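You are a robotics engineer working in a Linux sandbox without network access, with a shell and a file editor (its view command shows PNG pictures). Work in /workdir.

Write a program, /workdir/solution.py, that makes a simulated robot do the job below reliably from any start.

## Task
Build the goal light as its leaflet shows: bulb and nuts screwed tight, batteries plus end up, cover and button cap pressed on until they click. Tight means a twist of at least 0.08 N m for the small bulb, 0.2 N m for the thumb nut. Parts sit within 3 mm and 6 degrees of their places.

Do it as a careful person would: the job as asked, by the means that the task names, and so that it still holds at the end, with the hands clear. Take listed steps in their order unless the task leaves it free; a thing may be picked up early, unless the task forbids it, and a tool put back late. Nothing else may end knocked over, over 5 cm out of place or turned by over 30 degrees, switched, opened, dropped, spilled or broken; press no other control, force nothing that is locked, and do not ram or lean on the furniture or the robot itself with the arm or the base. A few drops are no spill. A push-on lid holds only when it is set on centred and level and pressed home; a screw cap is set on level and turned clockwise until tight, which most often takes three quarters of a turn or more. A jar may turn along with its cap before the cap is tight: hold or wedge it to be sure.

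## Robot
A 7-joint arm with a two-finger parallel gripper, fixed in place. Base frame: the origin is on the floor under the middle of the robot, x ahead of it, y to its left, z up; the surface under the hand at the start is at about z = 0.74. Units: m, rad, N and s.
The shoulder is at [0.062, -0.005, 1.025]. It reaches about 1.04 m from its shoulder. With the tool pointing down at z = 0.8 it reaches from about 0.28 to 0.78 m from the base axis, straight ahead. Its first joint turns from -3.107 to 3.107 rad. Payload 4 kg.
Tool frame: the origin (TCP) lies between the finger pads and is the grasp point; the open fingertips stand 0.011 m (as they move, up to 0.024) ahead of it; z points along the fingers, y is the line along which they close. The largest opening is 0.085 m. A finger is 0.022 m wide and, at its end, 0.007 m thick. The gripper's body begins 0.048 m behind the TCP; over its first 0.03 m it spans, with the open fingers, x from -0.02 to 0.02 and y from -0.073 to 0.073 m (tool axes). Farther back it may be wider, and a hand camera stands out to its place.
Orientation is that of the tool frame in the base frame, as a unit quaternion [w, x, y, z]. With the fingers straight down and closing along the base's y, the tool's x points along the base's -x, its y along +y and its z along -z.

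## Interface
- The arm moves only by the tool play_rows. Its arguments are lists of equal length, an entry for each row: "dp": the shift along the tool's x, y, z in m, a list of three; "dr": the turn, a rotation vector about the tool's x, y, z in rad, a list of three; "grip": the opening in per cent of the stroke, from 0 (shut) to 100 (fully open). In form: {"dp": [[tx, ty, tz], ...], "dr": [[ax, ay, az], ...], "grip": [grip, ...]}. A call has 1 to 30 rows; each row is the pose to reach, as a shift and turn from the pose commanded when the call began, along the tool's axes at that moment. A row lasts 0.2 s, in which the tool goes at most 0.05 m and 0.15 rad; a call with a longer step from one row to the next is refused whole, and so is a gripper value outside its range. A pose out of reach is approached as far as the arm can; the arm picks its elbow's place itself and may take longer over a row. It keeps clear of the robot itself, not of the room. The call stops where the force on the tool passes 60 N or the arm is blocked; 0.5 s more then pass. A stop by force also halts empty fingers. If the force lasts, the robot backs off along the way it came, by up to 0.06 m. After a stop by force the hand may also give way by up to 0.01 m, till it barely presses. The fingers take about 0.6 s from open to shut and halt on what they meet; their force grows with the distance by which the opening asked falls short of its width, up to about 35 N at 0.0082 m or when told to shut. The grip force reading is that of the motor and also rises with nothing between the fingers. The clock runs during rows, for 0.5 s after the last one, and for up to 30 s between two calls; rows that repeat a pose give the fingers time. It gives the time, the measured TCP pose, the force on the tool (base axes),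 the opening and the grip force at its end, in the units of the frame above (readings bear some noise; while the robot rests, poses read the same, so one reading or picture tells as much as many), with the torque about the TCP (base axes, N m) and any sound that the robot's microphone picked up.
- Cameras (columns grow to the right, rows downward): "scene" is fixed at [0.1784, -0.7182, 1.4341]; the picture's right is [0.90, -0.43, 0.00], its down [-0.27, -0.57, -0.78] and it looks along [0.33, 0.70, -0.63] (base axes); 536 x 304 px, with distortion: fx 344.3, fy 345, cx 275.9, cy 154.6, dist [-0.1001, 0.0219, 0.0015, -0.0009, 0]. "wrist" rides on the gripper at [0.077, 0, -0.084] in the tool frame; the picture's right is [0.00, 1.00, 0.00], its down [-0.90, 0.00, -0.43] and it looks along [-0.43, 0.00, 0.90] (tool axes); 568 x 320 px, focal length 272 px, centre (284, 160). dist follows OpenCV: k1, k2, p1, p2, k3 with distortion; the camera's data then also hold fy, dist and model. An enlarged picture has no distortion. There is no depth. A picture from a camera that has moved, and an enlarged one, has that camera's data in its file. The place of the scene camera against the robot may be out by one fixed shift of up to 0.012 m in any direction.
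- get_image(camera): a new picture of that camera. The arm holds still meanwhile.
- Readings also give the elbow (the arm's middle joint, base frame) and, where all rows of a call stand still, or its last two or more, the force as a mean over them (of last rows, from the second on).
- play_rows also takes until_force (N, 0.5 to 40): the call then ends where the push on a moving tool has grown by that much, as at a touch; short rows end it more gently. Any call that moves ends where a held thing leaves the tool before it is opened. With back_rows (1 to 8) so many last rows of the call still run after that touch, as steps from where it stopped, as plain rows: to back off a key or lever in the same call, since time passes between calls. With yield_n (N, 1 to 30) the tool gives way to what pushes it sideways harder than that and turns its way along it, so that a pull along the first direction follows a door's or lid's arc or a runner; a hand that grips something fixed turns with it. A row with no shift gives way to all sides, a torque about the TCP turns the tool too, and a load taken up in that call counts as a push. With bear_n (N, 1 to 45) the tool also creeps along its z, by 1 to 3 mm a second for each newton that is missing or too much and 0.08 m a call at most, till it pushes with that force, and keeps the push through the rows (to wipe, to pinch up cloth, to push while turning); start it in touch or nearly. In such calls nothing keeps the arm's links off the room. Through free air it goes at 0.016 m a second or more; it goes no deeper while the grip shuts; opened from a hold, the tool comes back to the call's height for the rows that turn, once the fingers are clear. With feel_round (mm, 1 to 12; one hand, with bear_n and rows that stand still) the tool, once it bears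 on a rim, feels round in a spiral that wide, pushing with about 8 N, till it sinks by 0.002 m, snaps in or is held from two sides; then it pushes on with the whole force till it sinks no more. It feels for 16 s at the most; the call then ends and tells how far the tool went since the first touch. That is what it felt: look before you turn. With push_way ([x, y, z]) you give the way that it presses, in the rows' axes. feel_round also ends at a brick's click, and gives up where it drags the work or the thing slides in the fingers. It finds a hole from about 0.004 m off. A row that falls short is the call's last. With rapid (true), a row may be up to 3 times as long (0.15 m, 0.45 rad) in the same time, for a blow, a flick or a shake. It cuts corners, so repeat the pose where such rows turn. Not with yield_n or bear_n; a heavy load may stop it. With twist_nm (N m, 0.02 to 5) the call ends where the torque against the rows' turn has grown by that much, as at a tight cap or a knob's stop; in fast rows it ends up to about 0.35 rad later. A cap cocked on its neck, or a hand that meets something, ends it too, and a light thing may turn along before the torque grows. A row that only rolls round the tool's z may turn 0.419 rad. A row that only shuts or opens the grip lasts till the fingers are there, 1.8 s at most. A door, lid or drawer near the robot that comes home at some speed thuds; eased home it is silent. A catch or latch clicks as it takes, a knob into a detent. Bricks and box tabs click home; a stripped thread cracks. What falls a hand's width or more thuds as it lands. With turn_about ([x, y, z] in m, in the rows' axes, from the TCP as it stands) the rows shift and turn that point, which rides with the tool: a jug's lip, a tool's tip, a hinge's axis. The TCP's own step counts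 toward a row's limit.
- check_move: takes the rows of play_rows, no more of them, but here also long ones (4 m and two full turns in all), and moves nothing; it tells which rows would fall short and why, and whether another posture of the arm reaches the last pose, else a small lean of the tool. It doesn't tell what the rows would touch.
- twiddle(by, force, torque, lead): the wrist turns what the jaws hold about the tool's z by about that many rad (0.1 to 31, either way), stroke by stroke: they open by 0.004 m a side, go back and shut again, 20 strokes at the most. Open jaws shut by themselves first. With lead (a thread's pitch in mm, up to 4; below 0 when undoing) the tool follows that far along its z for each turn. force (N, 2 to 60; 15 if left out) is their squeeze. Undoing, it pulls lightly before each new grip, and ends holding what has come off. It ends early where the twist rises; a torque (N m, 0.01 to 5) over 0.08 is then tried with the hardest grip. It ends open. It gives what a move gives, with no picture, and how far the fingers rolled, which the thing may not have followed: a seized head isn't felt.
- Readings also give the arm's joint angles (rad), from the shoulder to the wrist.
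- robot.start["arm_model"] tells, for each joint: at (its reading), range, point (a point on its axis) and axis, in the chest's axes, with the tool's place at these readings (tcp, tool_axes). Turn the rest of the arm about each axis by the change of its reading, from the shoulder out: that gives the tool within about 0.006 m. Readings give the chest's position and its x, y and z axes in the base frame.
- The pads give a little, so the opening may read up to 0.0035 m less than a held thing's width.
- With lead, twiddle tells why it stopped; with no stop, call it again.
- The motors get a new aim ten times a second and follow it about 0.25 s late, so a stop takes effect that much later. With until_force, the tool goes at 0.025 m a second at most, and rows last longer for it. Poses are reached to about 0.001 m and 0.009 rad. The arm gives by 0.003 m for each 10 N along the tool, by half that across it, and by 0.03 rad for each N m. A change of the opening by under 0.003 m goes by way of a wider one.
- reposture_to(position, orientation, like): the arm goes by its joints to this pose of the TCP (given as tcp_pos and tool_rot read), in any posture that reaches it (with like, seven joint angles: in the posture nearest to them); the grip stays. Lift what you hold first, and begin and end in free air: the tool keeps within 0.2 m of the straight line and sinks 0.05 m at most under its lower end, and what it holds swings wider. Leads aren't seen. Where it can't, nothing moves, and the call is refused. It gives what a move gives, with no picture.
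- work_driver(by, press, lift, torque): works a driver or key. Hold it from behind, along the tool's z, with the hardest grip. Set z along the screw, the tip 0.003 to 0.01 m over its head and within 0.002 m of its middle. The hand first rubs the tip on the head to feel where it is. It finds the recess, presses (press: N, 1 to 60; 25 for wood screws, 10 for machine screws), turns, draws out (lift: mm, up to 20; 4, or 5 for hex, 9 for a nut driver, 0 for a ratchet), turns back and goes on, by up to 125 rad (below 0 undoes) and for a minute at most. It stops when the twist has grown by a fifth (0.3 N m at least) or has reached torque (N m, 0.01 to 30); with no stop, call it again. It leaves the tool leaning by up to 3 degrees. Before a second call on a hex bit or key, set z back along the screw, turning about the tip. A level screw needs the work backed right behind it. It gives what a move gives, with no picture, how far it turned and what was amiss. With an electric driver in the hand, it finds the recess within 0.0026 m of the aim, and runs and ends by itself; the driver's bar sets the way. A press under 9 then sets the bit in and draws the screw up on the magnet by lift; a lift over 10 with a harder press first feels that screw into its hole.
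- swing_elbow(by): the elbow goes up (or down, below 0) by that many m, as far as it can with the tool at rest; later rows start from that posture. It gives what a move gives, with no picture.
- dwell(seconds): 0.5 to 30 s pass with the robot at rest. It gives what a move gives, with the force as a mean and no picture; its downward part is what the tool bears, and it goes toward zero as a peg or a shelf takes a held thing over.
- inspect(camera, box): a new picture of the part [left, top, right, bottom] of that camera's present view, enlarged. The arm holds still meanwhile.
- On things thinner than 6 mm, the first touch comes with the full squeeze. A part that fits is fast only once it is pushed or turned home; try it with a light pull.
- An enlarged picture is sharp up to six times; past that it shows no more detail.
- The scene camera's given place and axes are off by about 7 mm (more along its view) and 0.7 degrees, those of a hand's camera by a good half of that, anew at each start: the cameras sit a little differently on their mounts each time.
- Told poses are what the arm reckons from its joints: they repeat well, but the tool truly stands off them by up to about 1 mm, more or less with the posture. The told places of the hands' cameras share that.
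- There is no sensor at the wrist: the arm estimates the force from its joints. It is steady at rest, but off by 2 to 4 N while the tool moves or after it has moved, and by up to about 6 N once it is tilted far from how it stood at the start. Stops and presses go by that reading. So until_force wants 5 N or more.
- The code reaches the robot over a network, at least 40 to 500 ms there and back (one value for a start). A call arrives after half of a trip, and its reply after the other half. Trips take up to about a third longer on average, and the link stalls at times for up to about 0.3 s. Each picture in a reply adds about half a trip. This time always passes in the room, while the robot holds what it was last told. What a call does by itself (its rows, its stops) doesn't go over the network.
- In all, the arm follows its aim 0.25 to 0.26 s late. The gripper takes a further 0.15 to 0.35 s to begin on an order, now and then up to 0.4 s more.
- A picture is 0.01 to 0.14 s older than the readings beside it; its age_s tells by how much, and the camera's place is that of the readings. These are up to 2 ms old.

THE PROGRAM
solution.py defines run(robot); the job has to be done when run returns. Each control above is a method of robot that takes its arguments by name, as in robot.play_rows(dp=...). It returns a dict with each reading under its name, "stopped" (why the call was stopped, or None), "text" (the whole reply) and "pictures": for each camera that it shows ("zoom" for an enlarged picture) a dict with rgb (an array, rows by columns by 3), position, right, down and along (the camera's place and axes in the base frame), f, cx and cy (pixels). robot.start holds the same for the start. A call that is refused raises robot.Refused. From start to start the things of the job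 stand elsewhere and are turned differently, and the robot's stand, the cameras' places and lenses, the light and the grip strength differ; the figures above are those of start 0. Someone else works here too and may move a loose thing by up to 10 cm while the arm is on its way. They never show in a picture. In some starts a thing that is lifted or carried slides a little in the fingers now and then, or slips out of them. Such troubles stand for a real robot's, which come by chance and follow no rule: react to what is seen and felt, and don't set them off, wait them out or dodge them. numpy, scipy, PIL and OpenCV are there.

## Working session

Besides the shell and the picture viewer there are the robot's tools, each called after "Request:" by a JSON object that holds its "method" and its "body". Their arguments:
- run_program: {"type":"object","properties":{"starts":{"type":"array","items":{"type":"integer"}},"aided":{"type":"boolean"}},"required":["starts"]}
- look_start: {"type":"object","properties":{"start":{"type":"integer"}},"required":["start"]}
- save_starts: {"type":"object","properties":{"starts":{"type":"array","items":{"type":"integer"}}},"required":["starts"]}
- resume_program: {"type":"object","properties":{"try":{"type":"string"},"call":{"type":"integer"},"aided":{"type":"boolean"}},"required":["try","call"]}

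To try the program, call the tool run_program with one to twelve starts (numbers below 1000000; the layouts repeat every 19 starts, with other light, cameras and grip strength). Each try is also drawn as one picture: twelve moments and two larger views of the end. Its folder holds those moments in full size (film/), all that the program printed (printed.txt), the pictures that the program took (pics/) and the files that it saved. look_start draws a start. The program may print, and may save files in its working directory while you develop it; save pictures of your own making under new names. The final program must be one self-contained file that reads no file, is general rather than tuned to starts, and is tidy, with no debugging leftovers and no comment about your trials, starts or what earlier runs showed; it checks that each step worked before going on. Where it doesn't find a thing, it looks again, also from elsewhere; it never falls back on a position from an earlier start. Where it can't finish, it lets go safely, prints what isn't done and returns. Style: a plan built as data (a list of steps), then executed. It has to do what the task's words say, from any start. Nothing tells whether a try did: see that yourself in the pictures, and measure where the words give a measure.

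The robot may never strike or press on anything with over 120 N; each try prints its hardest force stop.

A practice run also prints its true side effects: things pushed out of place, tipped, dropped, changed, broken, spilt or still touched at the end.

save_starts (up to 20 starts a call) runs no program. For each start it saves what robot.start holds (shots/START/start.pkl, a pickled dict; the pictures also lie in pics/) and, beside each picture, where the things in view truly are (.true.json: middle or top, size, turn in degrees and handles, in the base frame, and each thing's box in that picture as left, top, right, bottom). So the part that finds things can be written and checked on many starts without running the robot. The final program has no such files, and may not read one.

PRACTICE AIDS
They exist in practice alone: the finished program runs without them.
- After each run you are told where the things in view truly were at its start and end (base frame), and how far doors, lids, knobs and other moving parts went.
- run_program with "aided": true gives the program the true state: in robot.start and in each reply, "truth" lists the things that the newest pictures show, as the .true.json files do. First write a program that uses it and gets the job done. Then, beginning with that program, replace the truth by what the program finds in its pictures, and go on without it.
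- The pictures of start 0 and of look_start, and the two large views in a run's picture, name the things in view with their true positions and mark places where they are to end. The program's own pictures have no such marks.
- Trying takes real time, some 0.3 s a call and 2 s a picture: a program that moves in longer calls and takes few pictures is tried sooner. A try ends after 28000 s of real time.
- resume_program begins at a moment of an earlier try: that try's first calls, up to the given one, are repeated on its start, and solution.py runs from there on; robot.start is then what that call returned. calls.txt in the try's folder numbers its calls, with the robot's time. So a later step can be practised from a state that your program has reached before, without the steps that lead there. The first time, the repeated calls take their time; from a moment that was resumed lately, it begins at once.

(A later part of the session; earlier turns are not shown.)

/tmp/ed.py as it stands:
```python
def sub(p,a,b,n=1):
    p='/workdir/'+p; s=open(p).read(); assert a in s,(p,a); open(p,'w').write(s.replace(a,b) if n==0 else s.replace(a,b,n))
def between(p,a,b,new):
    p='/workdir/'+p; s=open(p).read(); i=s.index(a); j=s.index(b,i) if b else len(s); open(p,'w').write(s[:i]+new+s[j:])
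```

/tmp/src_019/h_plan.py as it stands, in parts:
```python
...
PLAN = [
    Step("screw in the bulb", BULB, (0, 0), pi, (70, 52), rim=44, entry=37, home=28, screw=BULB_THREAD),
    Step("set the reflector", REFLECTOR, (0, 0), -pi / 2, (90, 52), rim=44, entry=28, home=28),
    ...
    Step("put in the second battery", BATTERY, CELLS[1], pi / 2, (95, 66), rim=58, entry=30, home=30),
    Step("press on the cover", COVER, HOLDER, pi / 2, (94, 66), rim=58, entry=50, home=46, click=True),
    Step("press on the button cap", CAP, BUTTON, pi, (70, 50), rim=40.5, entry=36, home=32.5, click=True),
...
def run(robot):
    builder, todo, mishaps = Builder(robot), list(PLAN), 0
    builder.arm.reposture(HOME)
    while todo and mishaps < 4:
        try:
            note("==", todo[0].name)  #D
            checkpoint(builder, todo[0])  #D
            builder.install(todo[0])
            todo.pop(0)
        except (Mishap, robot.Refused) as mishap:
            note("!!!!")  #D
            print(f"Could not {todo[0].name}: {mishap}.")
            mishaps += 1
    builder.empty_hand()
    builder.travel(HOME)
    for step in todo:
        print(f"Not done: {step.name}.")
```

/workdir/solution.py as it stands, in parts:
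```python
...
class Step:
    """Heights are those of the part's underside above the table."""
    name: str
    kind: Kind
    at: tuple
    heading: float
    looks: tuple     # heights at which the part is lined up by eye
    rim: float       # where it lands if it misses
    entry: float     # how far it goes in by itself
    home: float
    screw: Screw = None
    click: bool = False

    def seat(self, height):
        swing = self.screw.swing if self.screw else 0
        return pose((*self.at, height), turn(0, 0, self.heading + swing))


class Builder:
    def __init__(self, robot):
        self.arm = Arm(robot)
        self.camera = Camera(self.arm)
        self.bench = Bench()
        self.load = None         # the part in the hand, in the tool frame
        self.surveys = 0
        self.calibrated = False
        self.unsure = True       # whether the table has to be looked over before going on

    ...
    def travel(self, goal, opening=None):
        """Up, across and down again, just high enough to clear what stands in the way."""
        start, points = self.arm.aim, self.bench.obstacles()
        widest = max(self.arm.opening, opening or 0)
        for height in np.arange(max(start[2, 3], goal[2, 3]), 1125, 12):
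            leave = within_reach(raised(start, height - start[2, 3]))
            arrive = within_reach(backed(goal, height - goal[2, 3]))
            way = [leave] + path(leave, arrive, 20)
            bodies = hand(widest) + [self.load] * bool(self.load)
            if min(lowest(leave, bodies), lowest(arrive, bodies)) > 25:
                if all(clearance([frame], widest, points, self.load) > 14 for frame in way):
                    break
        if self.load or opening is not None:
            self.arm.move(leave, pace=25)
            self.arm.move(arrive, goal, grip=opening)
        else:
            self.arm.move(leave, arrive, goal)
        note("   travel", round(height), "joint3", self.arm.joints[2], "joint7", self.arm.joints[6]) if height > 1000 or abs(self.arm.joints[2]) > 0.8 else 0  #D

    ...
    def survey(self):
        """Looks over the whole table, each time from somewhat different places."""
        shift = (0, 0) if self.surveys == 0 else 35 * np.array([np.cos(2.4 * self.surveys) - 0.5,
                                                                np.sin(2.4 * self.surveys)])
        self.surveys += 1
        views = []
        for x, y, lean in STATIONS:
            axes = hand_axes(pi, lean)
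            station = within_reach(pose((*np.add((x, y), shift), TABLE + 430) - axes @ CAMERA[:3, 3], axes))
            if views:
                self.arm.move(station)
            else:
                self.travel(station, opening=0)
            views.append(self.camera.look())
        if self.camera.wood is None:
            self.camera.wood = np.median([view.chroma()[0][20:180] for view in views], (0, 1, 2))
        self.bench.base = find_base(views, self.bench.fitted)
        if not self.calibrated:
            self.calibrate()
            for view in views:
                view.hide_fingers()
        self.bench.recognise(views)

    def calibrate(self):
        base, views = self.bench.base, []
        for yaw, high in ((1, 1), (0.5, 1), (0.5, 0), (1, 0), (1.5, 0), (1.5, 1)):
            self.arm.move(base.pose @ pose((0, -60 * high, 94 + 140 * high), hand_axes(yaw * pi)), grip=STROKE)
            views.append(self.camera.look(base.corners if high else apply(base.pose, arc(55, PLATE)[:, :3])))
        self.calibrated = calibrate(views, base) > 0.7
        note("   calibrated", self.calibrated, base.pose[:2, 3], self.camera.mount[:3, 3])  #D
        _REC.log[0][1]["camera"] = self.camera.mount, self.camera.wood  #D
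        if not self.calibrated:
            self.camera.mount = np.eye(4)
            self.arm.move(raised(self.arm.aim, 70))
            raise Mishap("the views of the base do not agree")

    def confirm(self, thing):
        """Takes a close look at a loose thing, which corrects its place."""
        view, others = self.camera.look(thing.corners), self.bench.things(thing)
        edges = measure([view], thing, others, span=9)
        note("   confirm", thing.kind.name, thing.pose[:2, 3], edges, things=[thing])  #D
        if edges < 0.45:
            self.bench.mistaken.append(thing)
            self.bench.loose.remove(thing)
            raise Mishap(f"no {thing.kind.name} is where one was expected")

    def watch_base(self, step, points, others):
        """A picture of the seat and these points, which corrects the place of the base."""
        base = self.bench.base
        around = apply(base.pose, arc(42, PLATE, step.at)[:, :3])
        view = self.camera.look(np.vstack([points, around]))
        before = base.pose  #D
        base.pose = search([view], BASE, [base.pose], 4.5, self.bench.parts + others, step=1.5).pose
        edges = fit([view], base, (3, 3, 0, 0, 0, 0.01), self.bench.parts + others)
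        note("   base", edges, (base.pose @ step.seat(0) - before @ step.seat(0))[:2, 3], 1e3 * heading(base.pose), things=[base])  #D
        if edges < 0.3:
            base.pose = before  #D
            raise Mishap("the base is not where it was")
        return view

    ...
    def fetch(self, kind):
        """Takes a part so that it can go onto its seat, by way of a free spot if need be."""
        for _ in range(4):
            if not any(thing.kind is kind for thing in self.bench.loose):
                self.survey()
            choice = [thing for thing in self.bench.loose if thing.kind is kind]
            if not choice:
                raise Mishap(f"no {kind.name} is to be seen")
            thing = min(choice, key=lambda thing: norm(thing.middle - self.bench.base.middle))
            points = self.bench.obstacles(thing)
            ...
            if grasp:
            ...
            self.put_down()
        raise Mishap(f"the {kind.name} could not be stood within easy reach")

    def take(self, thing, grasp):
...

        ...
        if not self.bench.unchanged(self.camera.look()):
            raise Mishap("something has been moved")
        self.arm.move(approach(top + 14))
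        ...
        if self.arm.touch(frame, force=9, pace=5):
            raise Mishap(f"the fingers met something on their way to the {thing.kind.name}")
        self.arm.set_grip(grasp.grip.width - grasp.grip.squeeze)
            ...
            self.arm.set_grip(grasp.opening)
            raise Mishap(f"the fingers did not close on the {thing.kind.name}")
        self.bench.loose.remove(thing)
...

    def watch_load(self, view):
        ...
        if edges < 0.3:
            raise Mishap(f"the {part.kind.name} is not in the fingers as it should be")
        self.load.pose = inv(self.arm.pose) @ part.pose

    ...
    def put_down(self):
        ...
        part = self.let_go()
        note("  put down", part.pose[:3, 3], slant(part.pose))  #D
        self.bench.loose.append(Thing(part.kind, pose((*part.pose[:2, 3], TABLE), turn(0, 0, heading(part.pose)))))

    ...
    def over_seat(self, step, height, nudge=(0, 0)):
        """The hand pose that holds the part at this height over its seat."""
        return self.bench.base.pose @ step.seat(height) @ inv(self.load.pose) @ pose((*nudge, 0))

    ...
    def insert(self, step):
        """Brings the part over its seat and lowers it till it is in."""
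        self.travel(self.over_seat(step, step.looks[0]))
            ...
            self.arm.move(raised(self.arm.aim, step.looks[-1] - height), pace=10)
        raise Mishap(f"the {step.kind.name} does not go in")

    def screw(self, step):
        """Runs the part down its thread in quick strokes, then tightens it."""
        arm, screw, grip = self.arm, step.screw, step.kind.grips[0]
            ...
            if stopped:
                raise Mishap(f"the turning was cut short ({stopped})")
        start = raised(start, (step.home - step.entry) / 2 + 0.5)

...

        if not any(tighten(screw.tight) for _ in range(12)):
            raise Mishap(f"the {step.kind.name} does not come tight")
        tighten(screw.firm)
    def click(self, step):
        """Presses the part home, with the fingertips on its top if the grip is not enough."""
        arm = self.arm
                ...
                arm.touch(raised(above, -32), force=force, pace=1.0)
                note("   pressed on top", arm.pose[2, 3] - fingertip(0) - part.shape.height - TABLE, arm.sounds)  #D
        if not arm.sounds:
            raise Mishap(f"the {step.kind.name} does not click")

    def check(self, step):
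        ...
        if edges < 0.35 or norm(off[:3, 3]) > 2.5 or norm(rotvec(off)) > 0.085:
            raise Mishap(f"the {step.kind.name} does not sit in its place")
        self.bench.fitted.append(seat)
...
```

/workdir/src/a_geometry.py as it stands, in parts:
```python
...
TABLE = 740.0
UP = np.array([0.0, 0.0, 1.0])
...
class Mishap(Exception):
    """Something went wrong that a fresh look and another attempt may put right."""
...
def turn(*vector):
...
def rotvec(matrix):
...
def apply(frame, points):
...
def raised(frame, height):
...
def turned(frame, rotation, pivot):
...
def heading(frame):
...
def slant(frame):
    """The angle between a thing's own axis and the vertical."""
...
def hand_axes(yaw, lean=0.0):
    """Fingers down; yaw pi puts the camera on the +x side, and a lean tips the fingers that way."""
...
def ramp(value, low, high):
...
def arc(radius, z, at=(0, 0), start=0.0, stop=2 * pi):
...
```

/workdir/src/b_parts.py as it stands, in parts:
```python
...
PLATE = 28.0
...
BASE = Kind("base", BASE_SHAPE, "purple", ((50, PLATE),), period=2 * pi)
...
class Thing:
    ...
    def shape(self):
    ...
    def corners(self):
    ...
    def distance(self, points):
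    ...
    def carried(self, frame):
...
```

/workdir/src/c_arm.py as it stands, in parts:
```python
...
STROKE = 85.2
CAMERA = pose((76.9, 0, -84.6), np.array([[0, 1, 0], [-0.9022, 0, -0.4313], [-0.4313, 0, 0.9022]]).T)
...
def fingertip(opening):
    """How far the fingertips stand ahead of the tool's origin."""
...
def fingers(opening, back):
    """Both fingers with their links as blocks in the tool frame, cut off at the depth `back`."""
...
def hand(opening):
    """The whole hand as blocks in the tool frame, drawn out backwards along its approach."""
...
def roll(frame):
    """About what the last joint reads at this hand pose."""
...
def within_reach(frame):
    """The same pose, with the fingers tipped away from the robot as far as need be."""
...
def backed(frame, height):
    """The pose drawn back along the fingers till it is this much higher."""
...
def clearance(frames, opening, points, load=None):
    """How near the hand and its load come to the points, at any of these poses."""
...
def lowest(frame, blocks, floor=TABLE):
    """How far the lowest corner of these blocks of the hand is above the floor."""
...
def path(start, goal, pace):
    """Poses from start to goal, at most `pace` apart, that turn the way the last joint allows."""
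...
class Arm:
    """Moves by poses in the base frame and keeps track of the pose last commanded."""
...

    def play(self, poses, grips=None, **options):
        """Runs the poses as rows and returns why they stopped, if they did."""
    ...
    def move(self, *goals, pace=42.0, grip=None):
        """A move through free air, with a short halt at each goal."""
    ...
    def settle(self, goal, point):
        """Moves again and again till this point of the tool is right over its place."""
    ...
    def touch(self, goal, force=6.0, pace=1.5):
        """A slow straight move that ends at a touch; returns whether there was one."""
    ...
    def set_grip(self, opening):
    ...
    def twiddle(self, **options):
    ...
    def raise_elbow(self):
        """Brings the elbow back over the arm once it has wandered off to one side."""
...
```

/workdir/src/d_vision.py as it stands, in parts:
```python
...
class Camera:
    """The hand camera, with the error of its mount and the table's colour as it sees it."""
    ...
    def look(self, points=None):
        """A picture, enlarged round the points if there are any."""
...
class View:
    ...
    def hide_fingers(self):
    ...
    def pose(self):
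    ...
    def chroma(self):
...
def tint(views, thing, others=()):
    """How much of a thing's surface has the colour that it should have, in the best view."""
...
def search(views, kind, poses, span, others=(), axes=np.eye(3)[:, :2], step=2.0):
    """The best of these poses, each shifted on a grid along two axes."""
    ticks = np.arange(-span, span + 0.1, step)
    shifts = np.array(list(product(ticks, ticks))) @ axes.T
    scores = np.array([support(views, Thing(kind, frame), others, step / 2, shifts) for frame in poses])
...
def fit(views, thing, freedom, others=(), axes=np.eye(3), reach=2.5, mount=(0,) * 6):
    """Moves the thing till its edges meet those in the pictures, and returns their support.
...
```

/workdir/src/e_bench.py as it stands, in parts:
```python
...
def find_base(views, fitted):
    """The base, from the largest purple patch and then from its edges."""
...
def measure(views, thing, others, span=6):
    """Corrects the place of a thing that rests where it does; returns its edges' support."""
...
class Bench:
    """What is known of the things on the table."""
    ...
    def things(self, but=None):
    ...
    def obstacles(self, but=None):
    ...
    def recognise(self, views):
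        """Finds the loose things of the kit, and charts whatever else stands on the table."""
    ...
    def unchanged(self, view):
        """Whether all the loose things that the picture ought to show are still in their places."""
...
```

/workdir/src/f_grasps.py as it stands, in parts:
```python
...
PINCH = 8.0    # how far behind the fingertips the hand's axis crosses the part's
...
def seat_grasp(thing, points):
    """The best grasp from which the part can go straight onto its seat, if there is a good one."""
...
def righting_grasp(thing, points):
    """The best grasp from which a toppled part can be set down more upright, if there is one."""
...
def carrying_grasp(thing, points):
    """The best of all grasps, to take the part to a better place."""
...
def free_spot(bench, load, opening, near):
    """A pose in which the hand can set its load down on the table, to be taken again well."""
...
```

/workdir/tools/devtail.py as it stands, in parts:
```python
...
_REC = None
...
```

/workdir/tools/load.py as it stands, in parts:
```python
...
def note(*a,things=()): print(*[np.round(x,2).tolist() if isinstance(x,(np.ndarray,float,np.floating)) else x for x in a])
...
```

```bash
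cd /workdir; cat > src/g_builder.py <<'E'
# ---------------------------------------------------------------- the work

STATIONS = ((510, 100, 0.12), (510, -180, 0.12), (720, -160, 0.44),
            (720, 110, 0.44), (720, 380, 0.44), (510, 380, 0.12))
HOME = pose((520, 60, 1050), hand_axes(pi))
NUDGES = ((0, 0), (0, 0), (1, 0), (-1, 0), (0, 1), (0, -1), (2, 0), (-2, 0))


@dataclass(frozen=True)
class Screw:
    pitch: float
    swing: float     # the hand turns this far to either side, which keeps it clear of other parts
    strokes: int     # quick strokes with a light grip before the tightening
    tight: float     # N m that it has to withstand
    firm: float      # N m for the last stroke, as far as the fingers can give that


@dataclass(frozen=True)
class Step:
    """Heights are those of the part's underside above the table."""
    name: str
    kind: Kind
    at: tuple
    heading: float
    looks: tuple     # heights at which the part is lined up by eye
    rim: float       # where it lands if it misses
    entry: float     # how far it goes in by itself
    home: float
    screw: Screw = None
    click: bool = False

    def seat(self, height):
        swing = self.screw.swing if self.screw else 0
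        return pose((*self.at, height), turn(0, 0, self.heading + swing))


class Builder:
    def __init__(self, robot):
        self.arm = Arm(robot)
        self.camera = Camera(self.arm)
        self.bench = Bench()
        self.load = None         # the part in the hand, in the tool frame
        self.surveys = 0
        self.calibrated = False
        self.unsure = True       # whether the table has to be looked over before going on
        self.begun = None        # the last step whose part was carried to its seat

    @property
    def held(self):
        return self.load.carried(self.arm.pose)

    # ------------------------------------------------------------ getting about

    def travel(self, goal, opening=None):
        """Up, across and down again, just high enough to clear what stands in the way."""
        start, points = self.arm.aim, self.bench.obstacles()
        widest = max(self.arm.opening, opening or 0)
        bodies = hand(widest) + [self.load] * bool(self.load)
        for height in np.arange(max(start[2, 3], goal[2, 3]), 1125, 12):
            leave = within_reach(raised(start, height - start[2, 3]))
            arrive = within_reach(backed(goal, height - goal[2, 3]))
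            way = [leave] + path(leave, arrive, 20)
            if all(lowest(frame, bodies) > 25 and clearance([frame], widest, points, self.load) > 14
                   for frame in way):
                break
        self.arm.move(leave, pace=25)
        if not self.load:
            self.arm.raise_elbow()
        self.arm.move(arrive, goal, grip=opening)

    # ------------------------------------------------------------ looking

    def survey(self):
        """Looks over the whole table, each time from somewhat different places."""
        phase = 2.4 * self.surveys
        shift = 35 * min(self.surveys, 1) * np.array([np.cos(phase) - 0.5, np.sin(phase)])
        self.surveys += 1
        views = []
        for x, y, lean in STATIONS:
            axes = hand_axes(pi, lean)
            eye = (*np.add((x, y), shift), TABLE + 430)
            station = within_reach(pose(eye - axes @ CAMERA[:3, 3], axes))
            if views:
                self.arm.raise_elbow()
                self.arm.move(station)
            else:
                self.travel(station, opening=0)
            views.append(self.camera.look())
        if self.camera.wood is None:
            self.camera.wood = np.median([view.chroma()[0][20:180] for view in views], (0, 1, 2))
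        self.bench.base = find_base(views, self.bench.fitted)
        if not self.calibrated:
            self.calibrate()
            for view in views:
                view.hide_fingers()
        self.bench.recognise(views)

    def calibrate(self):
        base, views = self.bench.base, []
        for yaw, high in ((1, 1), (0.5, 1), (0.5, 0), (1, 0), (1.5, 0), (1.5, 1)):
            station = pose((0, -60 * high, 94 + 140 * high), hand_axes(yaw * pi))
            self.arm.move(base.pose @ station, grip=STROKE)
            views.append(self.camera.look(base.corners if high else apply(base.pose, arc(55, PLATE)[:, :3])))
        self.calibrated = calibrate(views, base) > 0.7
        note("   calibrated", self.calibrated, base.pose[:2, 3], self.camera.mount[:3, 3])  #D
        _REC.log[0][1]["camera"] = self.camera.mount, self.camera.wood  #D
        if not self.calibrated:
            self.camera.mount = np.eye(4)
            raise Mishap("the views of the base do not agree")

    def confirm(self, thing):
        """Takes a close look at a loose thing, which corrects its place."""
        view, others = self.camera.look(thing.corners), self.bench.things(thing)
        expected = Thing(thing.kind, thing.pose)
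        edges = measure([view], thing, others, span=9)
        note("   confirm", thing.kind.name, thing.pose[:2, 3], edges, things=[thing])  #D
        if edges < 0.4:
            self.bench.mistaken.append(expected)
            raise Mishap(f"no {thing.kind.name} is where one was expected")

    def watch_base(self, step, points, others):
        """A picture of the seat and these points, which corrects the place of the base."""
        base, others = self.bench.base, self.bench.parts + others
        around = apply(base.pose, arc(42, PLATE, step.at)[:, :3])
        view = self.camera.look(np.vstack([points, around]))
        seen = search([view], BASE, [base.pose], 4.5, others, step=1.5)
        edges = fit([view], seen, (3, 3, 0, 0, 0, 0.01), others)
        note("   base", edges, (seen.pose @ step.seat(0) - base.pose @ step.seat(0))[:2, 3], 1e3 * heading(seen.pose), things=[seen])  #D
        if edges < 0.3:
            raise Mishap("the base is not where it was")
        base.pose = seen.pose
        return view

    def watch_load(self, view):
        """Corrects the pose of the part in the hand, which may have slid."""
        held, axes, others = self.held, self.arm.pose[:3, :3], self.bench.things()
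        part = search([view], held.kind, [held.pose], 2, others, axes[:, :2], step=1)
        edges = fit([view], part, (1.5, 1, 0.2, 0.01, 0.005, 0.01), others, axes, reach=1.2)
        pinch = apply(self.arm.pose, (0, 0, fingertip(self.arm.opening) - PINCH))
        poses = [raised(turned(held.pose, turn(*axes[:, 1] * angle), pinch), -drop)
                 for angle in np.arange(-0.3, 0.31, 0.1) for drop in range(-3, 16, 3)]
        slid = search([view], held.kind, poses, 6, others, axes[:, :1], step=1.5)
        slid_edges = fit([view], slid, (3, 1, 3, 0.01, 0.1, 0.01), others, axes, reach=1.5)
        rel = lambda t: np.r_[axes.T @ (t.pose - held.pose)[:3, 3], 100 * (axes.T @ rotvec(t.pose @ inv(held.pose)))[1]].round(1)  #D
        note("   load", edges, rel(part), "|", slid_edges, rel(slid), self.arm.opening, "SLID" * int(slid_edges > edges + 0.15), things=[part, slid])  #D
        if slid_edges > edges + 0.15:
            part, edges = slid, slid_edges
        if edges < 0.3:
            raise Mishap(f"the {part.kind.name} is not in the fingers as it should be")
        self.load.pose = inv(self.arm.pose) @ part.pose

    def view_seat(self, step):
        """The part as it is seen in or on its seat, if it is there."""
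        def seated(height):
            return self.bench.base.pose @ step.seat(height)

        expected = Thing(step.kind, seated(step.home))
        view = self.watch_base(step, expected.corners, [expected])
        others, turning = self.bench.things(), 0.08 * bool(step.kind.period)
        heights = np.arange(step.home, step.rim + 1, 1.5)
        inside = search([view], step.kind, [seated(height) for height in heights], 0, others, step=1.5)
        edges = fit([view], inside, (0.6, 0.6, 3, 0.03, 0.03, turning), others)
        askew = search([view], step.kind, [seated(height) for height in heights[::2]], 9, others, step=1.5)
        askew_edges = fit([view], askew, (3, 3, 3, 0.15, 0.15, 2 * turning), others, reach=4)
        rel = lambda t: np.r_[(inv(seated(step.home)) @ t.pose)[:3, 3], 100 * rotvec(inv(seated(step.home)) @ t.pose)].round(1)  #D
        note("   seat", edges, rel(inside), "|", askew_edges, rel(askew), tint([view], inside, others), things=[inside, askew])  #D
        part, edges = (askew, askew_edges) if askew_edges > edges + 0.15 else (inside, edges)
        return part if edges > 0.4 and tint([view], part, others) > 0.15 else None

    def sits(self, step, part, highest):
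        """Whether the part is centred, level and rightly turned in its seat, and low enough."""
        off = inv(self.bench.base.pose @ step.seat(highest)) @ part.pose
        return norm(off[:2, 3]) < 2.5 and off[2, 3] < 2.2 and norm(rotvec(off)) < 0.085

    # ------------------------------------------------------------ taking and putting down

    def fetch(self, kind):
        """Takes a part so that it can go onto its seat, by way of a free spot if need be."""
        for _ in range(5):
            choice = [thing for thing in self.bench.loose if thing.kind is kind]
            if not choice:
                raise Mishap(f"no {kind.name} is to be seen")
            thing = min(choice, key=lambda thing: norm(thing.middle - self.bench.base.middle))
            points = self.bench.obstacles(thing)
            grasp = seat_grasp(thing, points)
            self.take(thing, grasp or righting_grasp(thing, points) or carrying_grasp(thing, points))
            if grasp:
                return
            self.put_down()
        raise Mishap(f"the {kind.name} could not be stood within easy reach")

    def take(self, thing, grasp):
        def approach(height):
            frame = grasp.poses(thing)[0]
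            return within_reach(backed(frame, height - lowest(frame, fingers(grasp.opening, -50))))

        top = thing.corners[:, 2].max() - TABLE
        note("  take", thing.kind.name, "slant", slant(thing.pose), "lean", grasp.lean, "roll", roll(grasp.poses(thing)[0]), "open", grasp.opening, "room", clearance([grasp.poses(thing)[0]], grasp.opening, self.bench.obstacles(thing)))  #D
        self.travel(approach(max(150 * -grasp.poses(thing)[0][2, 2], top + 50)), grasp.opening)
        self.confirm(thing)
        if not self.bench.unchanged(self.camera.look()):
            raise Mishap("something has been moved")
        self.arm.move(approach(top + 14))
        self.confirm(thing)
        frame = grasp.poses(thing)[0]
        self.arm.move(approach(top + 5))
        if self.arm.touch(frame, force=9, pace=5):
            raise Mishap(f"the fingers met something on their way to the {thing.kind.name}")
        self.arm.set_grip(grasp.grip.width - grasp.grip.squeeze)
        note("   closed", self.arm.opening, (self.arm.pose - frame)[:3, 3])  #D
        if not -4 < self.arm.opening - grasp.grip.width < 2:
            self.arm.set_grip(grasp.opening)
            raise Mishap(f"the fingers did not close on the {thing.kind.name}")
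        self.bench.loose.remove(thing)
        self.arm.sounds.clear()
        self.load = Thing(thing.kind, inv(self.arm.pose) @ frame @ grasp.poses(thing)[1])
        self.load.pose[1, 3] = 0
        self.watch_load(self.camera.look(self.held.corners))

    def let_go(self, spare=9.0):
        part, self.load = self.held, None
        self.arm.set_grip(self.arm.opening + spare + 2)
        return part

    def put_down(self):
        """Rests the part in the hand on a free spot of the table."""
        frame = free_spot(self.bench, self.load, self.arm.opening + 12, self.arm.pose[:2, 3])
        self.travel(raised(frame, 20))
        self.arm.touch(raised(frame, -10), force=5, pace=2)
        part = self.let_go()
        note("  put down", part.pose[:3, 3], slant(part.pose), part.floor)  #D
        if slant(part.pose) < 0.5:
            part.pose = pose(part.pose[:3, 3], turn(0, 0, heading(part.pose)))
        self.bench.loose.append(Thing(part.kind, raised(part.pose, TABLE - part.floor)))

    def empty_hand(self):
        """Draws the hand up a little, and puts down whatever is still between the fingers."""
        lift = np.clip(TABLE + 150 - self.arm.aim[2, 3], 1, 60)
        self.arm.move(within_reach(raised(self.arm.aim, lift)), pace=15)
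        if self.arm.opening < self.arm.grip + 1.5:
            self.load = None
        if self.load:
            self.put_down()

    # ------------------------------------------------------------ fitting

    def over_seat(self, step, height, nudge=(0, 0)):
        """The hand pose that holds the part at this height over its seat."""
        return self.bench.base.pose @ step.seat(height) @ inv(self.load.pose) @ pose((*nudge, 0))

    def line_up(self, step, height, nudge=(0, 0)):
        self.watch_load(self.watch_base(step, self.held.corners, [self.held]))
        self.arm.settle(self.over_seat(step, height, nudge), self.load.pose[:3, 3])

    def insert(self, step):
        """Brings the part over its seat and lowers it till it is in."""
        self.begun = step
        self.travel(self.over_seat(step, step.looks[0]))
        for height in step.looks[1:]:
            self.line_up(step, height)
        for nudge in NUDGES:
            self.line_up(step, step.rim + 2.5, nudge)
            height = np.inf
            while self.held.pose[2, 3] - TABLE < height - 0.4:
                height = self.held.pose[2, 3] - TABLE
                touched = self.arm.touch(raised(self.arm.aim, step.entry - 1.5 - height), force=7)
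                note("   down", touched, self.held.pose[2, 3] - TABLE, (self.held.pose - self.bench.base.pose @ step.seat(0))[:2, 3], self.arm.sounds)  #D
                if self.held.pose[2, 3] - TABLE < step.entry + 1.5:
                    return self.held
            self.arm.move(raised(self.arm.aim, step.looks[-1] - height), pace=10)
        raise Mishap(f"the {step.kind.name} does not go in")

    def screw(self, step, part):
        """Runs the part down its thread in quick strokes, then tightens it."""
        arm, screw, grip = self.arm, step.screw, step.kind.grips[0]
        axis, sweep = part.pose[:3, 3], 2 * screw.swing
        if self.load:
            arm.move(turned(arm.aim, turn(0, 0, -sweep), axis))
            self.let_go(spare=7)
        height = (step.entry + step.home) / 2 + grip.tips + fingertip(grip.width)
        start = pose((*axis[:2], TABLE + height), hand_axes(heading(part.pose)))
        wide, light = grip.width + 9, grip.width - 3
        arm.move(start, grip=wide)
        angles = np.linspace(0, sweep, ceil(sweep / 0.4) + 1)
        rows = [(angle, light) for angle in angles] + [(angle, wide) for angle in angles[::-1]]
        count = int(screw.strokes * ramp(axis[2] - TABLE, step.home, step.entry - 1))
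        batch = 30 // len(rows)
        for done in range(1, count, batch):
            strokes = rows * min(batch, count - done)
            stopped = arm.play([arm.aim @ pose(axes=turn(0, 0, angle)) for angle, _ in strokes],
                               [opening for _, opening in strokes])
            if stopped:
                raise Mishap(f"the turning was cut short ({stopped})")

        def tighten(torque):
            arm.move(raised(start, (step.home - step.entry) / 2 + 0.5), grip=wide)
            stopped = arm.twiddle(by=sweep - 0.08, force=15, torque=torque, lead=screw.pitch)
            note("   twiddle", torque, stopped[:9], arm.sounds)  #D
            return "twist" in stopped

        if not any(tighten(screw.tight) for _ in range(12)):
            raise Mishap(f"the {step.kind.name} does not come tight")
        tighten(screw.firm)

    def click(self, step, part):
        """Presses the part home, with the fingertips on its top if the grip is not enough."""
        arm = self.arm
        if self.load:
            if not arm.heard("snap"):
                arm.touch(raised(arm.aim, TABLE + step.home - 7 - part.pose[2, 3]), force=16, pace=0.8)
                note("   pressed", self.held.pose[2, 3] - TABLE, arm.sounds)  #D
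            part = self.let_go()
        for force in (25, 40):
            if not arm.heard("snap"):
                above = pose(part.pose[:3, 3] + UP * (part.shape.height + fingertip(0) + 8), arm.aim[:3, :3])
                arm.move(above)
                arm.set_grip(0)
                arm.touch(raised(above, -32), force=force, pace=1.0)
                note("   pressed on top", arm.pose[2, 3] - fingertip(0) - part.shape.height - TABLE, arm.sounds)  #D
        if not arm.heard("snap"):
            raise Mishap(f"the {step.kind.name} does not click")

    def viewpoint(self, step, axes):
        """A hand pose right over the seat, with the fingertips clear of the part in it."""
        top = step.seat(step.home + step.kind.shape.height + 45)
        return within_reach(pose((self.bench.base.pose @ top)[:3, 3], axes))

    def left_in_seat(self, step):
        """After a mishap: the part if it is in its seat; if it lies askew there, it counts as loose."""
        grip = step.kind.grips[0]
        axes = (self.bench.base.pose @ step.seat(0))[:3, :3] @ hand_axes(grip.yaw)
        self.travel(self.viewpoint(step, axes), min(grip.width + 18, STROKE))
        known, self.bench.loose = self.bench.loose, []
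        part = self.view_seat(step)
        self.bench.loose = [thing for thing in known if not part or part.distance(thing.middle) > 0]
        if part and self.sits(step, part, step.entry):
            return part
        self.bench.loose += [part] * bool(part)
        return None

    def install(self, step):
        part = None
        if self.unsure:
            self.empty_hand()
            self.survey()
            if self.begun is step:
                part = self.left_in_seat(step)
        self.unsure = True
        if not part:
            self.fetch(step.kind)
            part = self.insert(step)
        if step.screw:
            self.screw(step, part)
        elif step.click:
            self.click(step, part)
        elif self.load:
            self.let_go()
        self.arm.move(self.viewpoint(step, self.arm.aim[:3, :3]), pace=25)
        part = self.view_seat(step)
        if not (part and self.sits(step, part, step.home)):
            raise Mishap(f"the {step.kind.name} does not sit in its place")
        self.bench.fitted.append(Thing(step.kind, step.seat(step.home)))
        self.unsure = False
E
cat > /tmp/e1.py <<'E'
from ed import *
sub('src/c_arm.py',"    def play(self,","    def heard(self, sound):\n        return any(sound in row for row in self.sounds)\n\n    def play(self,")
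sub('src/d_vision.py',"np.array(list(product(ticks, ticks))) @ axes.T","np.array(list(product(ticks, repeat=axes.shape[1]))) @ axes.T")
sub('src/d_vision.py',"each shifted on a grid along two axes","each shifted on a grid along these axes")
sub('src/h_plan.py',"entry=50, home=46","entry=50.5, home=48")
sub('src/h_plan.py',"rim=44, entry=37, home=28, screw","rim=44, entry=37, home=28.5, screw")
sub('src/h_plan.py',"mishaps < 4","mishaps < 6")
sub('src/g_builder.py',"""        start = pose((*axis[:2], TABLE + height), hand_axes(heading(part.pose)))
""","""        start = pose((*axis[:2], TABLE + height), hand_axes(heading(self.bench.base.pose @ step.seat(0))))
""")
E
tools/py /tmp/e1.py; python3 tools/build.py
```

```text
1485 lines
```

Request:
{"method": "run_program", "body": {"starts": [1,4,5,6,7,8]}}

```text
start 1: the program ran to its end; ended at 930 s after 367 calls; force stops 0; side effects: none; picture: runs/020_start1/film.png
truly, at the start (base frame, m): lamp reflector middle [0.626, 0.309, 0.768], turned -49.0 degrees; red lens middle [0.384, 0.409, 0.786], turned 41.0 degrees; wire guard middle [0.611, 0.523, 0.798], turned -11.0 degrees; blue battery middle [0.475, 0.057, 0.765], turned 100.0 degrees; blue battery middle [0.412, 0.029, 0.765], turned -38.0 degrees; small bulb middle [0.718, 0.317, 0.764], turned 178.0 degrees; thumb nut middle [0.48, -0.08, 0.747], turned 173.0 degrees; thumb nut middle [0.672, 0.111, 0.747], turned 137.0 degrees; battery cover middle [0.604, -0.297, 0.758], turned 125.0 degrees; yellow button cap middle [0.633, -0.156, 0.749], turned 48.0 degrees; goal light base middle [0.57, 0.087, 0.769], turned -90.0 degrees; bulb rest middle [0.535, 0.285, 0.749], turned -90.0 degrees
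truly, at the end (base frame, m): red lens middle [0.57, 0.135, 0.814], turned -13.0 degrees; wire guard middle [0.57, 0.134, 0.826], turned -90.0 degrees; thumb nut middle [0.569, 0.065, 0.779], turned 88.0 degrees; thumb nut middle [0.571, 0.205, 0.779], turned -91.0 degrees; battery cover middle [0.599, -0.007, 0.807], turned 89.0 degrees; yellow button cap middle [0.537, -0.007, 0.781], turned 62.0 degrees; goal light base middle [0.57, 0.087, 0.769], turned -91.0 degrees; bulb rest middle [0.535, 0.285, 0.749], turned -90.0 degrees; goal light leaflet middle [0.862, 0.087, 0.873], turned -89.0 degrees
truly, parts that move: neck spring turns from 0 (shut) to 10 (open) degrees: 0 at the start, 0 to 0 on the way, 0 at the end
[297 810s] !!!!
Could not press on the cover: no battery cover is where one was expected.
cpu 44 sim 930 calls 368

start 4: the program ran to its end; ended at 305 s after 175 calls; force stops 0; side effects: none; picture: runs/020_start4/film.png
truly, at the start (base frame, m): lamp reflector middle [0.416, 0.077, 0.768], turned 73.0 degrees; red lens middle [0.672, 0.313, 0.786], turned -31.0 degrees; wire guard middle [0.49, 0.324, 0.798], turned 147.0 degrees; blue battery middle [0.663, -0.195, 0.765], turned -152.0 degrees; blue battery middle [0.697, -0.144, 0.765], turned -164.0 degrees; small bulb middle [0.382, -0.085, 0.764], turned -159.0 degrees; thumb nut middle [0.539, -0.192, 0.747], turned -152.0 degrees; thumb nut middle [0.748, -0.289, 0.747], turned 173.0 degrees; battery cover middle [0.602, -0.328, 0.758], turned 146.0 degrees; yellow button cap middle [0.452, -0.253, 0.749], turned -15.0 degrees; goal light base middle [0.57, -0.013, 0.769], turned -90.0 degrees; neck spring middle [0.55, -0.535, 0.855], turned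 to 0.0 degrees (shut 0.0, open 10.0); tiny puck middle [0.535, -0.46, 0.745], turned -90.0 degrees; goalie body middle [0.544, -0.535, 0.786], turned -90.0 degrees
truly, at the end (base frame, m): lamp reflector middle [0.416, 0.077, 0.768], turned 73.0 degrees; red lens middle [0.672, 0.313, 0.786], turned -31.0 degrees; wire guard middle [0.49, 0.324, 0.798], turned 147.0 degrees; blue battery middle [0.663, -0.195, 0.765], turned -152.0 degrees; blue battery middle [0.697, -0.144, 0.765], turned -164.0 degrees; small bulb middle [0.43, -0.012, 0.764], turned -147.0 degrees; thumb nut middle [0.539, -0.192, 0.747], turned -152.0 degrees; thumb nut middle [0.748, -0.289, 0.747], turned 173.0 degrees; battery cover middle [0.602, -0.328, 0.758], turned 146.0 degrees; yellow button cap middle [0.452, -0.253, 0.749], turned -15.0 degrees; goal light base middle [0.568, -0.013, 0.769], turned -89.0 degrees; bulb rest middle [0.535, 0.185, 0.749], turned -90.0 degrees; goal light leaflet middle [0.859, 0.029, 0.873], turned -87.0 degrees
truly, parts that move: neck spring turns from 0 (shut) to 10 (open) degrees: 0 at the start, 0 to 0 on the way, 0 at the end
[57 96s] !!!!
Could not screw in the bulb: a move was cut short (fell short).
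[58 98s] !!!!
Could not screw in the bulb: a move was cut short (fell short).
[89 153s] !!!!
Could not screw in the bulb: the fingers did not close on the bulb.
[116 201s] !!!!
Could not screw in the bulb: the fingers did not close on the bulb.
[143 248s] !!!!
Could not screw in the bulb: the fingers did not close on the bulb.
[172 298s] !!!!
Could not screw in the bulb: the fingers did not close on the bulb.
Not done: screw in the bulb.
Not done: set the reflector.
Not done: set the lens.
Not done: set the guard.
Not done: screw on the first nut.
Not done: screw on the second nut.
Not done: put in the first battery.
Not done: put in the second battery.
Not done: press on the cover.
Not done: press on the button cap.
cpu 42 sim 305 calls 176

start 5: the program ran to its end; ended at 1022 s after 419 calls; force stops 0; side effects: none; picture: runs/020_start5/film.png
truly, at the start (base frame, m): lamp reflector middle [0.441, 0.394, 0.768], turned 180.0 degrees; red lens middle [0.864, 0.328, 0.786], turned 158.0 degrees; wire guard middle [0.617, 0.391, 0.798], turned 98.0 degrees; blue battery middle [0.672, -0.199, 0.765], turned 6.0 degrees; blue battery middle [0.779, -0.292, 0.765], turned 89.0 degrees; small bulb middle [0.493, 0.211, 0.764], turned -76.0 degrees; thumb nut middle [0.723, 0.036, 0.747], turned -13.0 degrees; thumb nut middle [0.494, -0.126, 0.747], turned 156.0 degrees; battery cover middle [0.578, -0.335, 0.758], turned 96.0 degrees; yellow button cap middle [0.612, -0.192, 0.749], turned 60.0 degrees; goal light base middle [0.62, 0.037, 0.769], turned -90.0 degrees; bulb rest middle [0.585, 0.235, 0.749], turned -90.0 degrees
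truly, at the end (base frame, m): red lens middle [0.618, 0.085, 0.814], turned 150.0 degrees; wire guard middle [0.618, 0.086, 0.826], turned 90.0 degrees; thumb nut middle [0.619, 0.155, 0.779], turned 38.0 degrees; thumb nut middle [0.618, 0.015, 0.779], turned 85.0 degrees; battery cover middle [0.647, -0.057, 0.807], turned 89.0 degrees; yellow button cap middle [0.585, -0.056, 0.781], turned 82.0 degrees; goal light base middle [0.618, 0.038, 0.769], turned -91.0 degrees; bulb rest middle [0.585, 0.235, 0.749], turned -90.0 degrees; goal light leaflet middle [0.861, 0.023, 0.873], turned -89.0 degrees
truly, parts that move: neck spring turns from 0 (shut) to 10 (open) degrees: 0 at the start, 0 to 0 on the way, 0 at the end
[74 194s] !!!!
Could not set the reflector: the fingers did not close on the reflector.
[98 241s] !!!!
Could not set the reflector: the fingers did not close on the reflector.
cpu 58 sim 1022 calls 420

start 6: the program ran to its end; ended at 970 s after 454 calls; force stops 0; side effects: none; picture: runs/020_start6/film.png
truly, at the start (base frame, m): lamp reflector middle [0.662, 0.235, 0.768], turned 36.0 degrees; red lens middle [0.848, 0.307, 0.786], turned 91.0 degrees; wire guard middle [0.444, 0.227, 0.798], turned -88.0 degrees; blue battery middle [0.722, -0.094, 0.765], turned -130.0 degrees; blue battery middle [0.662, -0.236, 0.765], turned -113.0 degrees; small bulb middle [0.843, 0.14, 0.764], turned 165.0 degrees; thumb nut middle [0.589, -0.298, 0.747], turned -19.0 degrees; thumb nut middle [0.759, -0.372, 0.747], turned 146.0 degrees; battery cover middle [0.672, -0.354, 0.758], turned -71.0 degrees; yellow button cap middle [0.385, -0.273, 0.749], turned 55.0 degrees; goal light base middle [0.62, -0.013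, 0.769], turned -90.0 degrees; bulb rest middle [0.585, 0.185, 0.749], turned -90.0 degrees
truly, at the end (base frame, m): red lens middle [0.62, 0.035, 0.814], turned 65.0 degrees; wire guard middle [0.62, 0.035, 0.826], turned -90.0 degrees; thumb nut middle [0.62, 0.105, 0.779], turned 113.0 degrees; thumb nut middle [0.619, -0.035, 0.779], turned 85.0 degrees; battery cover middle [0.649, -0.107, 0.807], turned -90.0 degrees; yellow button cap middle [0.587, -0.107, 0.781], turned 92.0 degrees; goal light base middle [0.619, -0.012, 0.769], turned -90.0 degrees; bulb rest middle [0.585, 0.185, 0.749], turned -90.0 degrees
truly, parts that move: neck spring turns from 0 (shut) to 10 (open) degrees: 0 at the start, 0 to 0 on the way, 0 at the end
[126 254s] !!!!
Could not set the lens: a move was cut short (stopped in row 6: the held thing left the tool; the commanded pose is now the measured one).
[155 306s] !!!!
Could not set the lens: a move was cut short (stopped in row 1: the held thing left the tool; the commanded pose is now the measured one).
cpu 72 sim 970 calls 455

start 7: the program ran to its end; ended at 946 s after 371 calls; force stops 0; side effects: none; picture: runs/020_start7/film.png
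truly, at the start (base frame, m): lamp reflector middle [0.731, 0.081, 0.768], turned 80.0 degrees; red lens middle [0.752, 0.342, 0.786], turned -27.0 degrees; wire guard middle [0.536, 0.552, 0.798], turned 91.0 degrees; blue battery middle [0.647, -0.148, 0.765], turned -2.0 degrees; blue battery middle [0.487, 0.056, 0.765], turned 94.0 degrees; small bulb middle [0.744, 0.167, 0.764], turned 163.0 degrees; thumb nut middle [0.375, -0.001, 0.747], turned 155.0 degrees; thumb nut middle [0.656, -0.234, 0.747], turned 149.0 degrees; battery cover middle [0.365, -0.142, 0.758], turned 137.0 degrees; yellow button cap middle [0.729, -0.065, 0.749], turned -97.0 degrees; bulb rest middle [0.585, 0.285, 0.749], turned -90.0 degrees; goal light base middle [0.62, 0.087, 0.769], turned -90.0 degrees
truly, at the end (base frame, m): red lens middle [0.617, 0.136, 0.814], turned -49.0 degrees; wire guard middle [0.617, 0.137, 0.826], turned 91.0 degrees; thumb nut middle [0.617, 0.206, 0.779], turned -114.0 degrees; thumb nut middle [0.618, 0.067, 0.779], turned 83.0 degrees; battery cover middle [0.648, -0.005, 0.807], turned 90.0 degrees; yellow button cap middle [0.586, -0.006, 0.781], turned -89.0 degrees; goal light base middle [0.618, 0.089, 0.769], turned -90.0 degrees; bulb rest middle [0.585, 0.285, 0.749], turned -90.0 degrees
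truly, parts that move: neck spring turns from 0 (shut) to 10 (open) degrees: 0 at the start, 0 to 0 on the way, 0 at the end
cpu 36 sim 945 calls 372

start 8: the program ran to its end; ended at 975 s after 400 calls; force stops 0; side effects: none; picture: runs/020_start8/film.png
truly, at the start (base frame, m): lamp reflector middle [0.405, 0.265, 0.768], turned -3.0 degrees; red lens middle [0.701, 0.297, 0.786], turned -105.0 degrees; wire guard middle [0.558, 0.486, 0.798], turned -105.0 degrees; blue battery middle [0.622, -0.356, 0.765], turned -138.0 degrees; blue battery middle [0.45, 0.056, 0.765], turned 126.0 degrees; small bulb middle [0.474, 0.185, 0.764], turned 113.0 degrees; thumb nut middle [0.68, 0.073, 0.747], turned -4.0 degrees; thumb nut middle [0.475, -0.035, 0.747], turned 23.0 degrees; battery cover middle [0.556, -0.163, 0.758], turned 150.0 degrees; yellow button cap middle [0.55, -0.285, 0.749], turned 71.0 degrees; goal light base middle [0.57, 0.087, 0.769], turned -90.0 degrees; goal light leaflet middle [0.858, 0.027, 0.873], turned -95.0 degrees; tiny puck middle [0.535, -0.36, 0.745], turned -90.0 degrees; neck spring middle [0.55, -0.435, 0.855], turned to 0.0 degrees (shut 0.0, open 10.0); bulb rest middle [0.535, 0.285, 0.749], turned -90.0 degrees
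truly, at the end (base frame, m): red lens middle [0.567, 0.135, 0.814], turned -157.0 degrees; wire guard middle [0.568, 0.135, 0.826], turned -91.0 degrees; thumb nut middle [0.568, 0.206, 0.779], turned 18.0 degrees; thumb nut middle [0.567, 0.066, 0.779], turned -60.0 degrees; battery cover middle [0.596, -0.006, 0.807], turned 89.0 degrees; yellow button cap middle [0.513, -0.107, 0.749], turned -29.0 degrees; goal light base middle [0.567, 0.088, 0.769], turned -91.0 degrees; bulb rest middle [0.535, 0.285, 0.749], turned -90.0 degrees; goal light leaflet middle [0.858, 0.027, 0.873], turned -95.0 degrees
truly, parts that move: neck spring turns from 0 (shut) to 10 (open) degrees: 0 at the start, 0 to 0 on the way, 0 at the end
[135 262s] !!!!
Could not set the guard: the guard does not sit in its place.
[198 499s] !!!!
Could not screw on the first nut: the thumb nut does not sit in its place.
[290 800s] !!!!
Could not put in the second battery: no battery is where one was expected.
[363 912s] !!!!
Could not press on the button cap: a move was cut short (stopped in row 10: the held thing left the tool; the commanded pose is now the measured one).
[380 940s] !!!!
Could not press on the button cap: the base is not where it was.
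[397 969s] !!!!
Could not press on the button cap: the base is not where it was.
Not done: press on the button cap.
cpu 80 sim 975 calls 401
```

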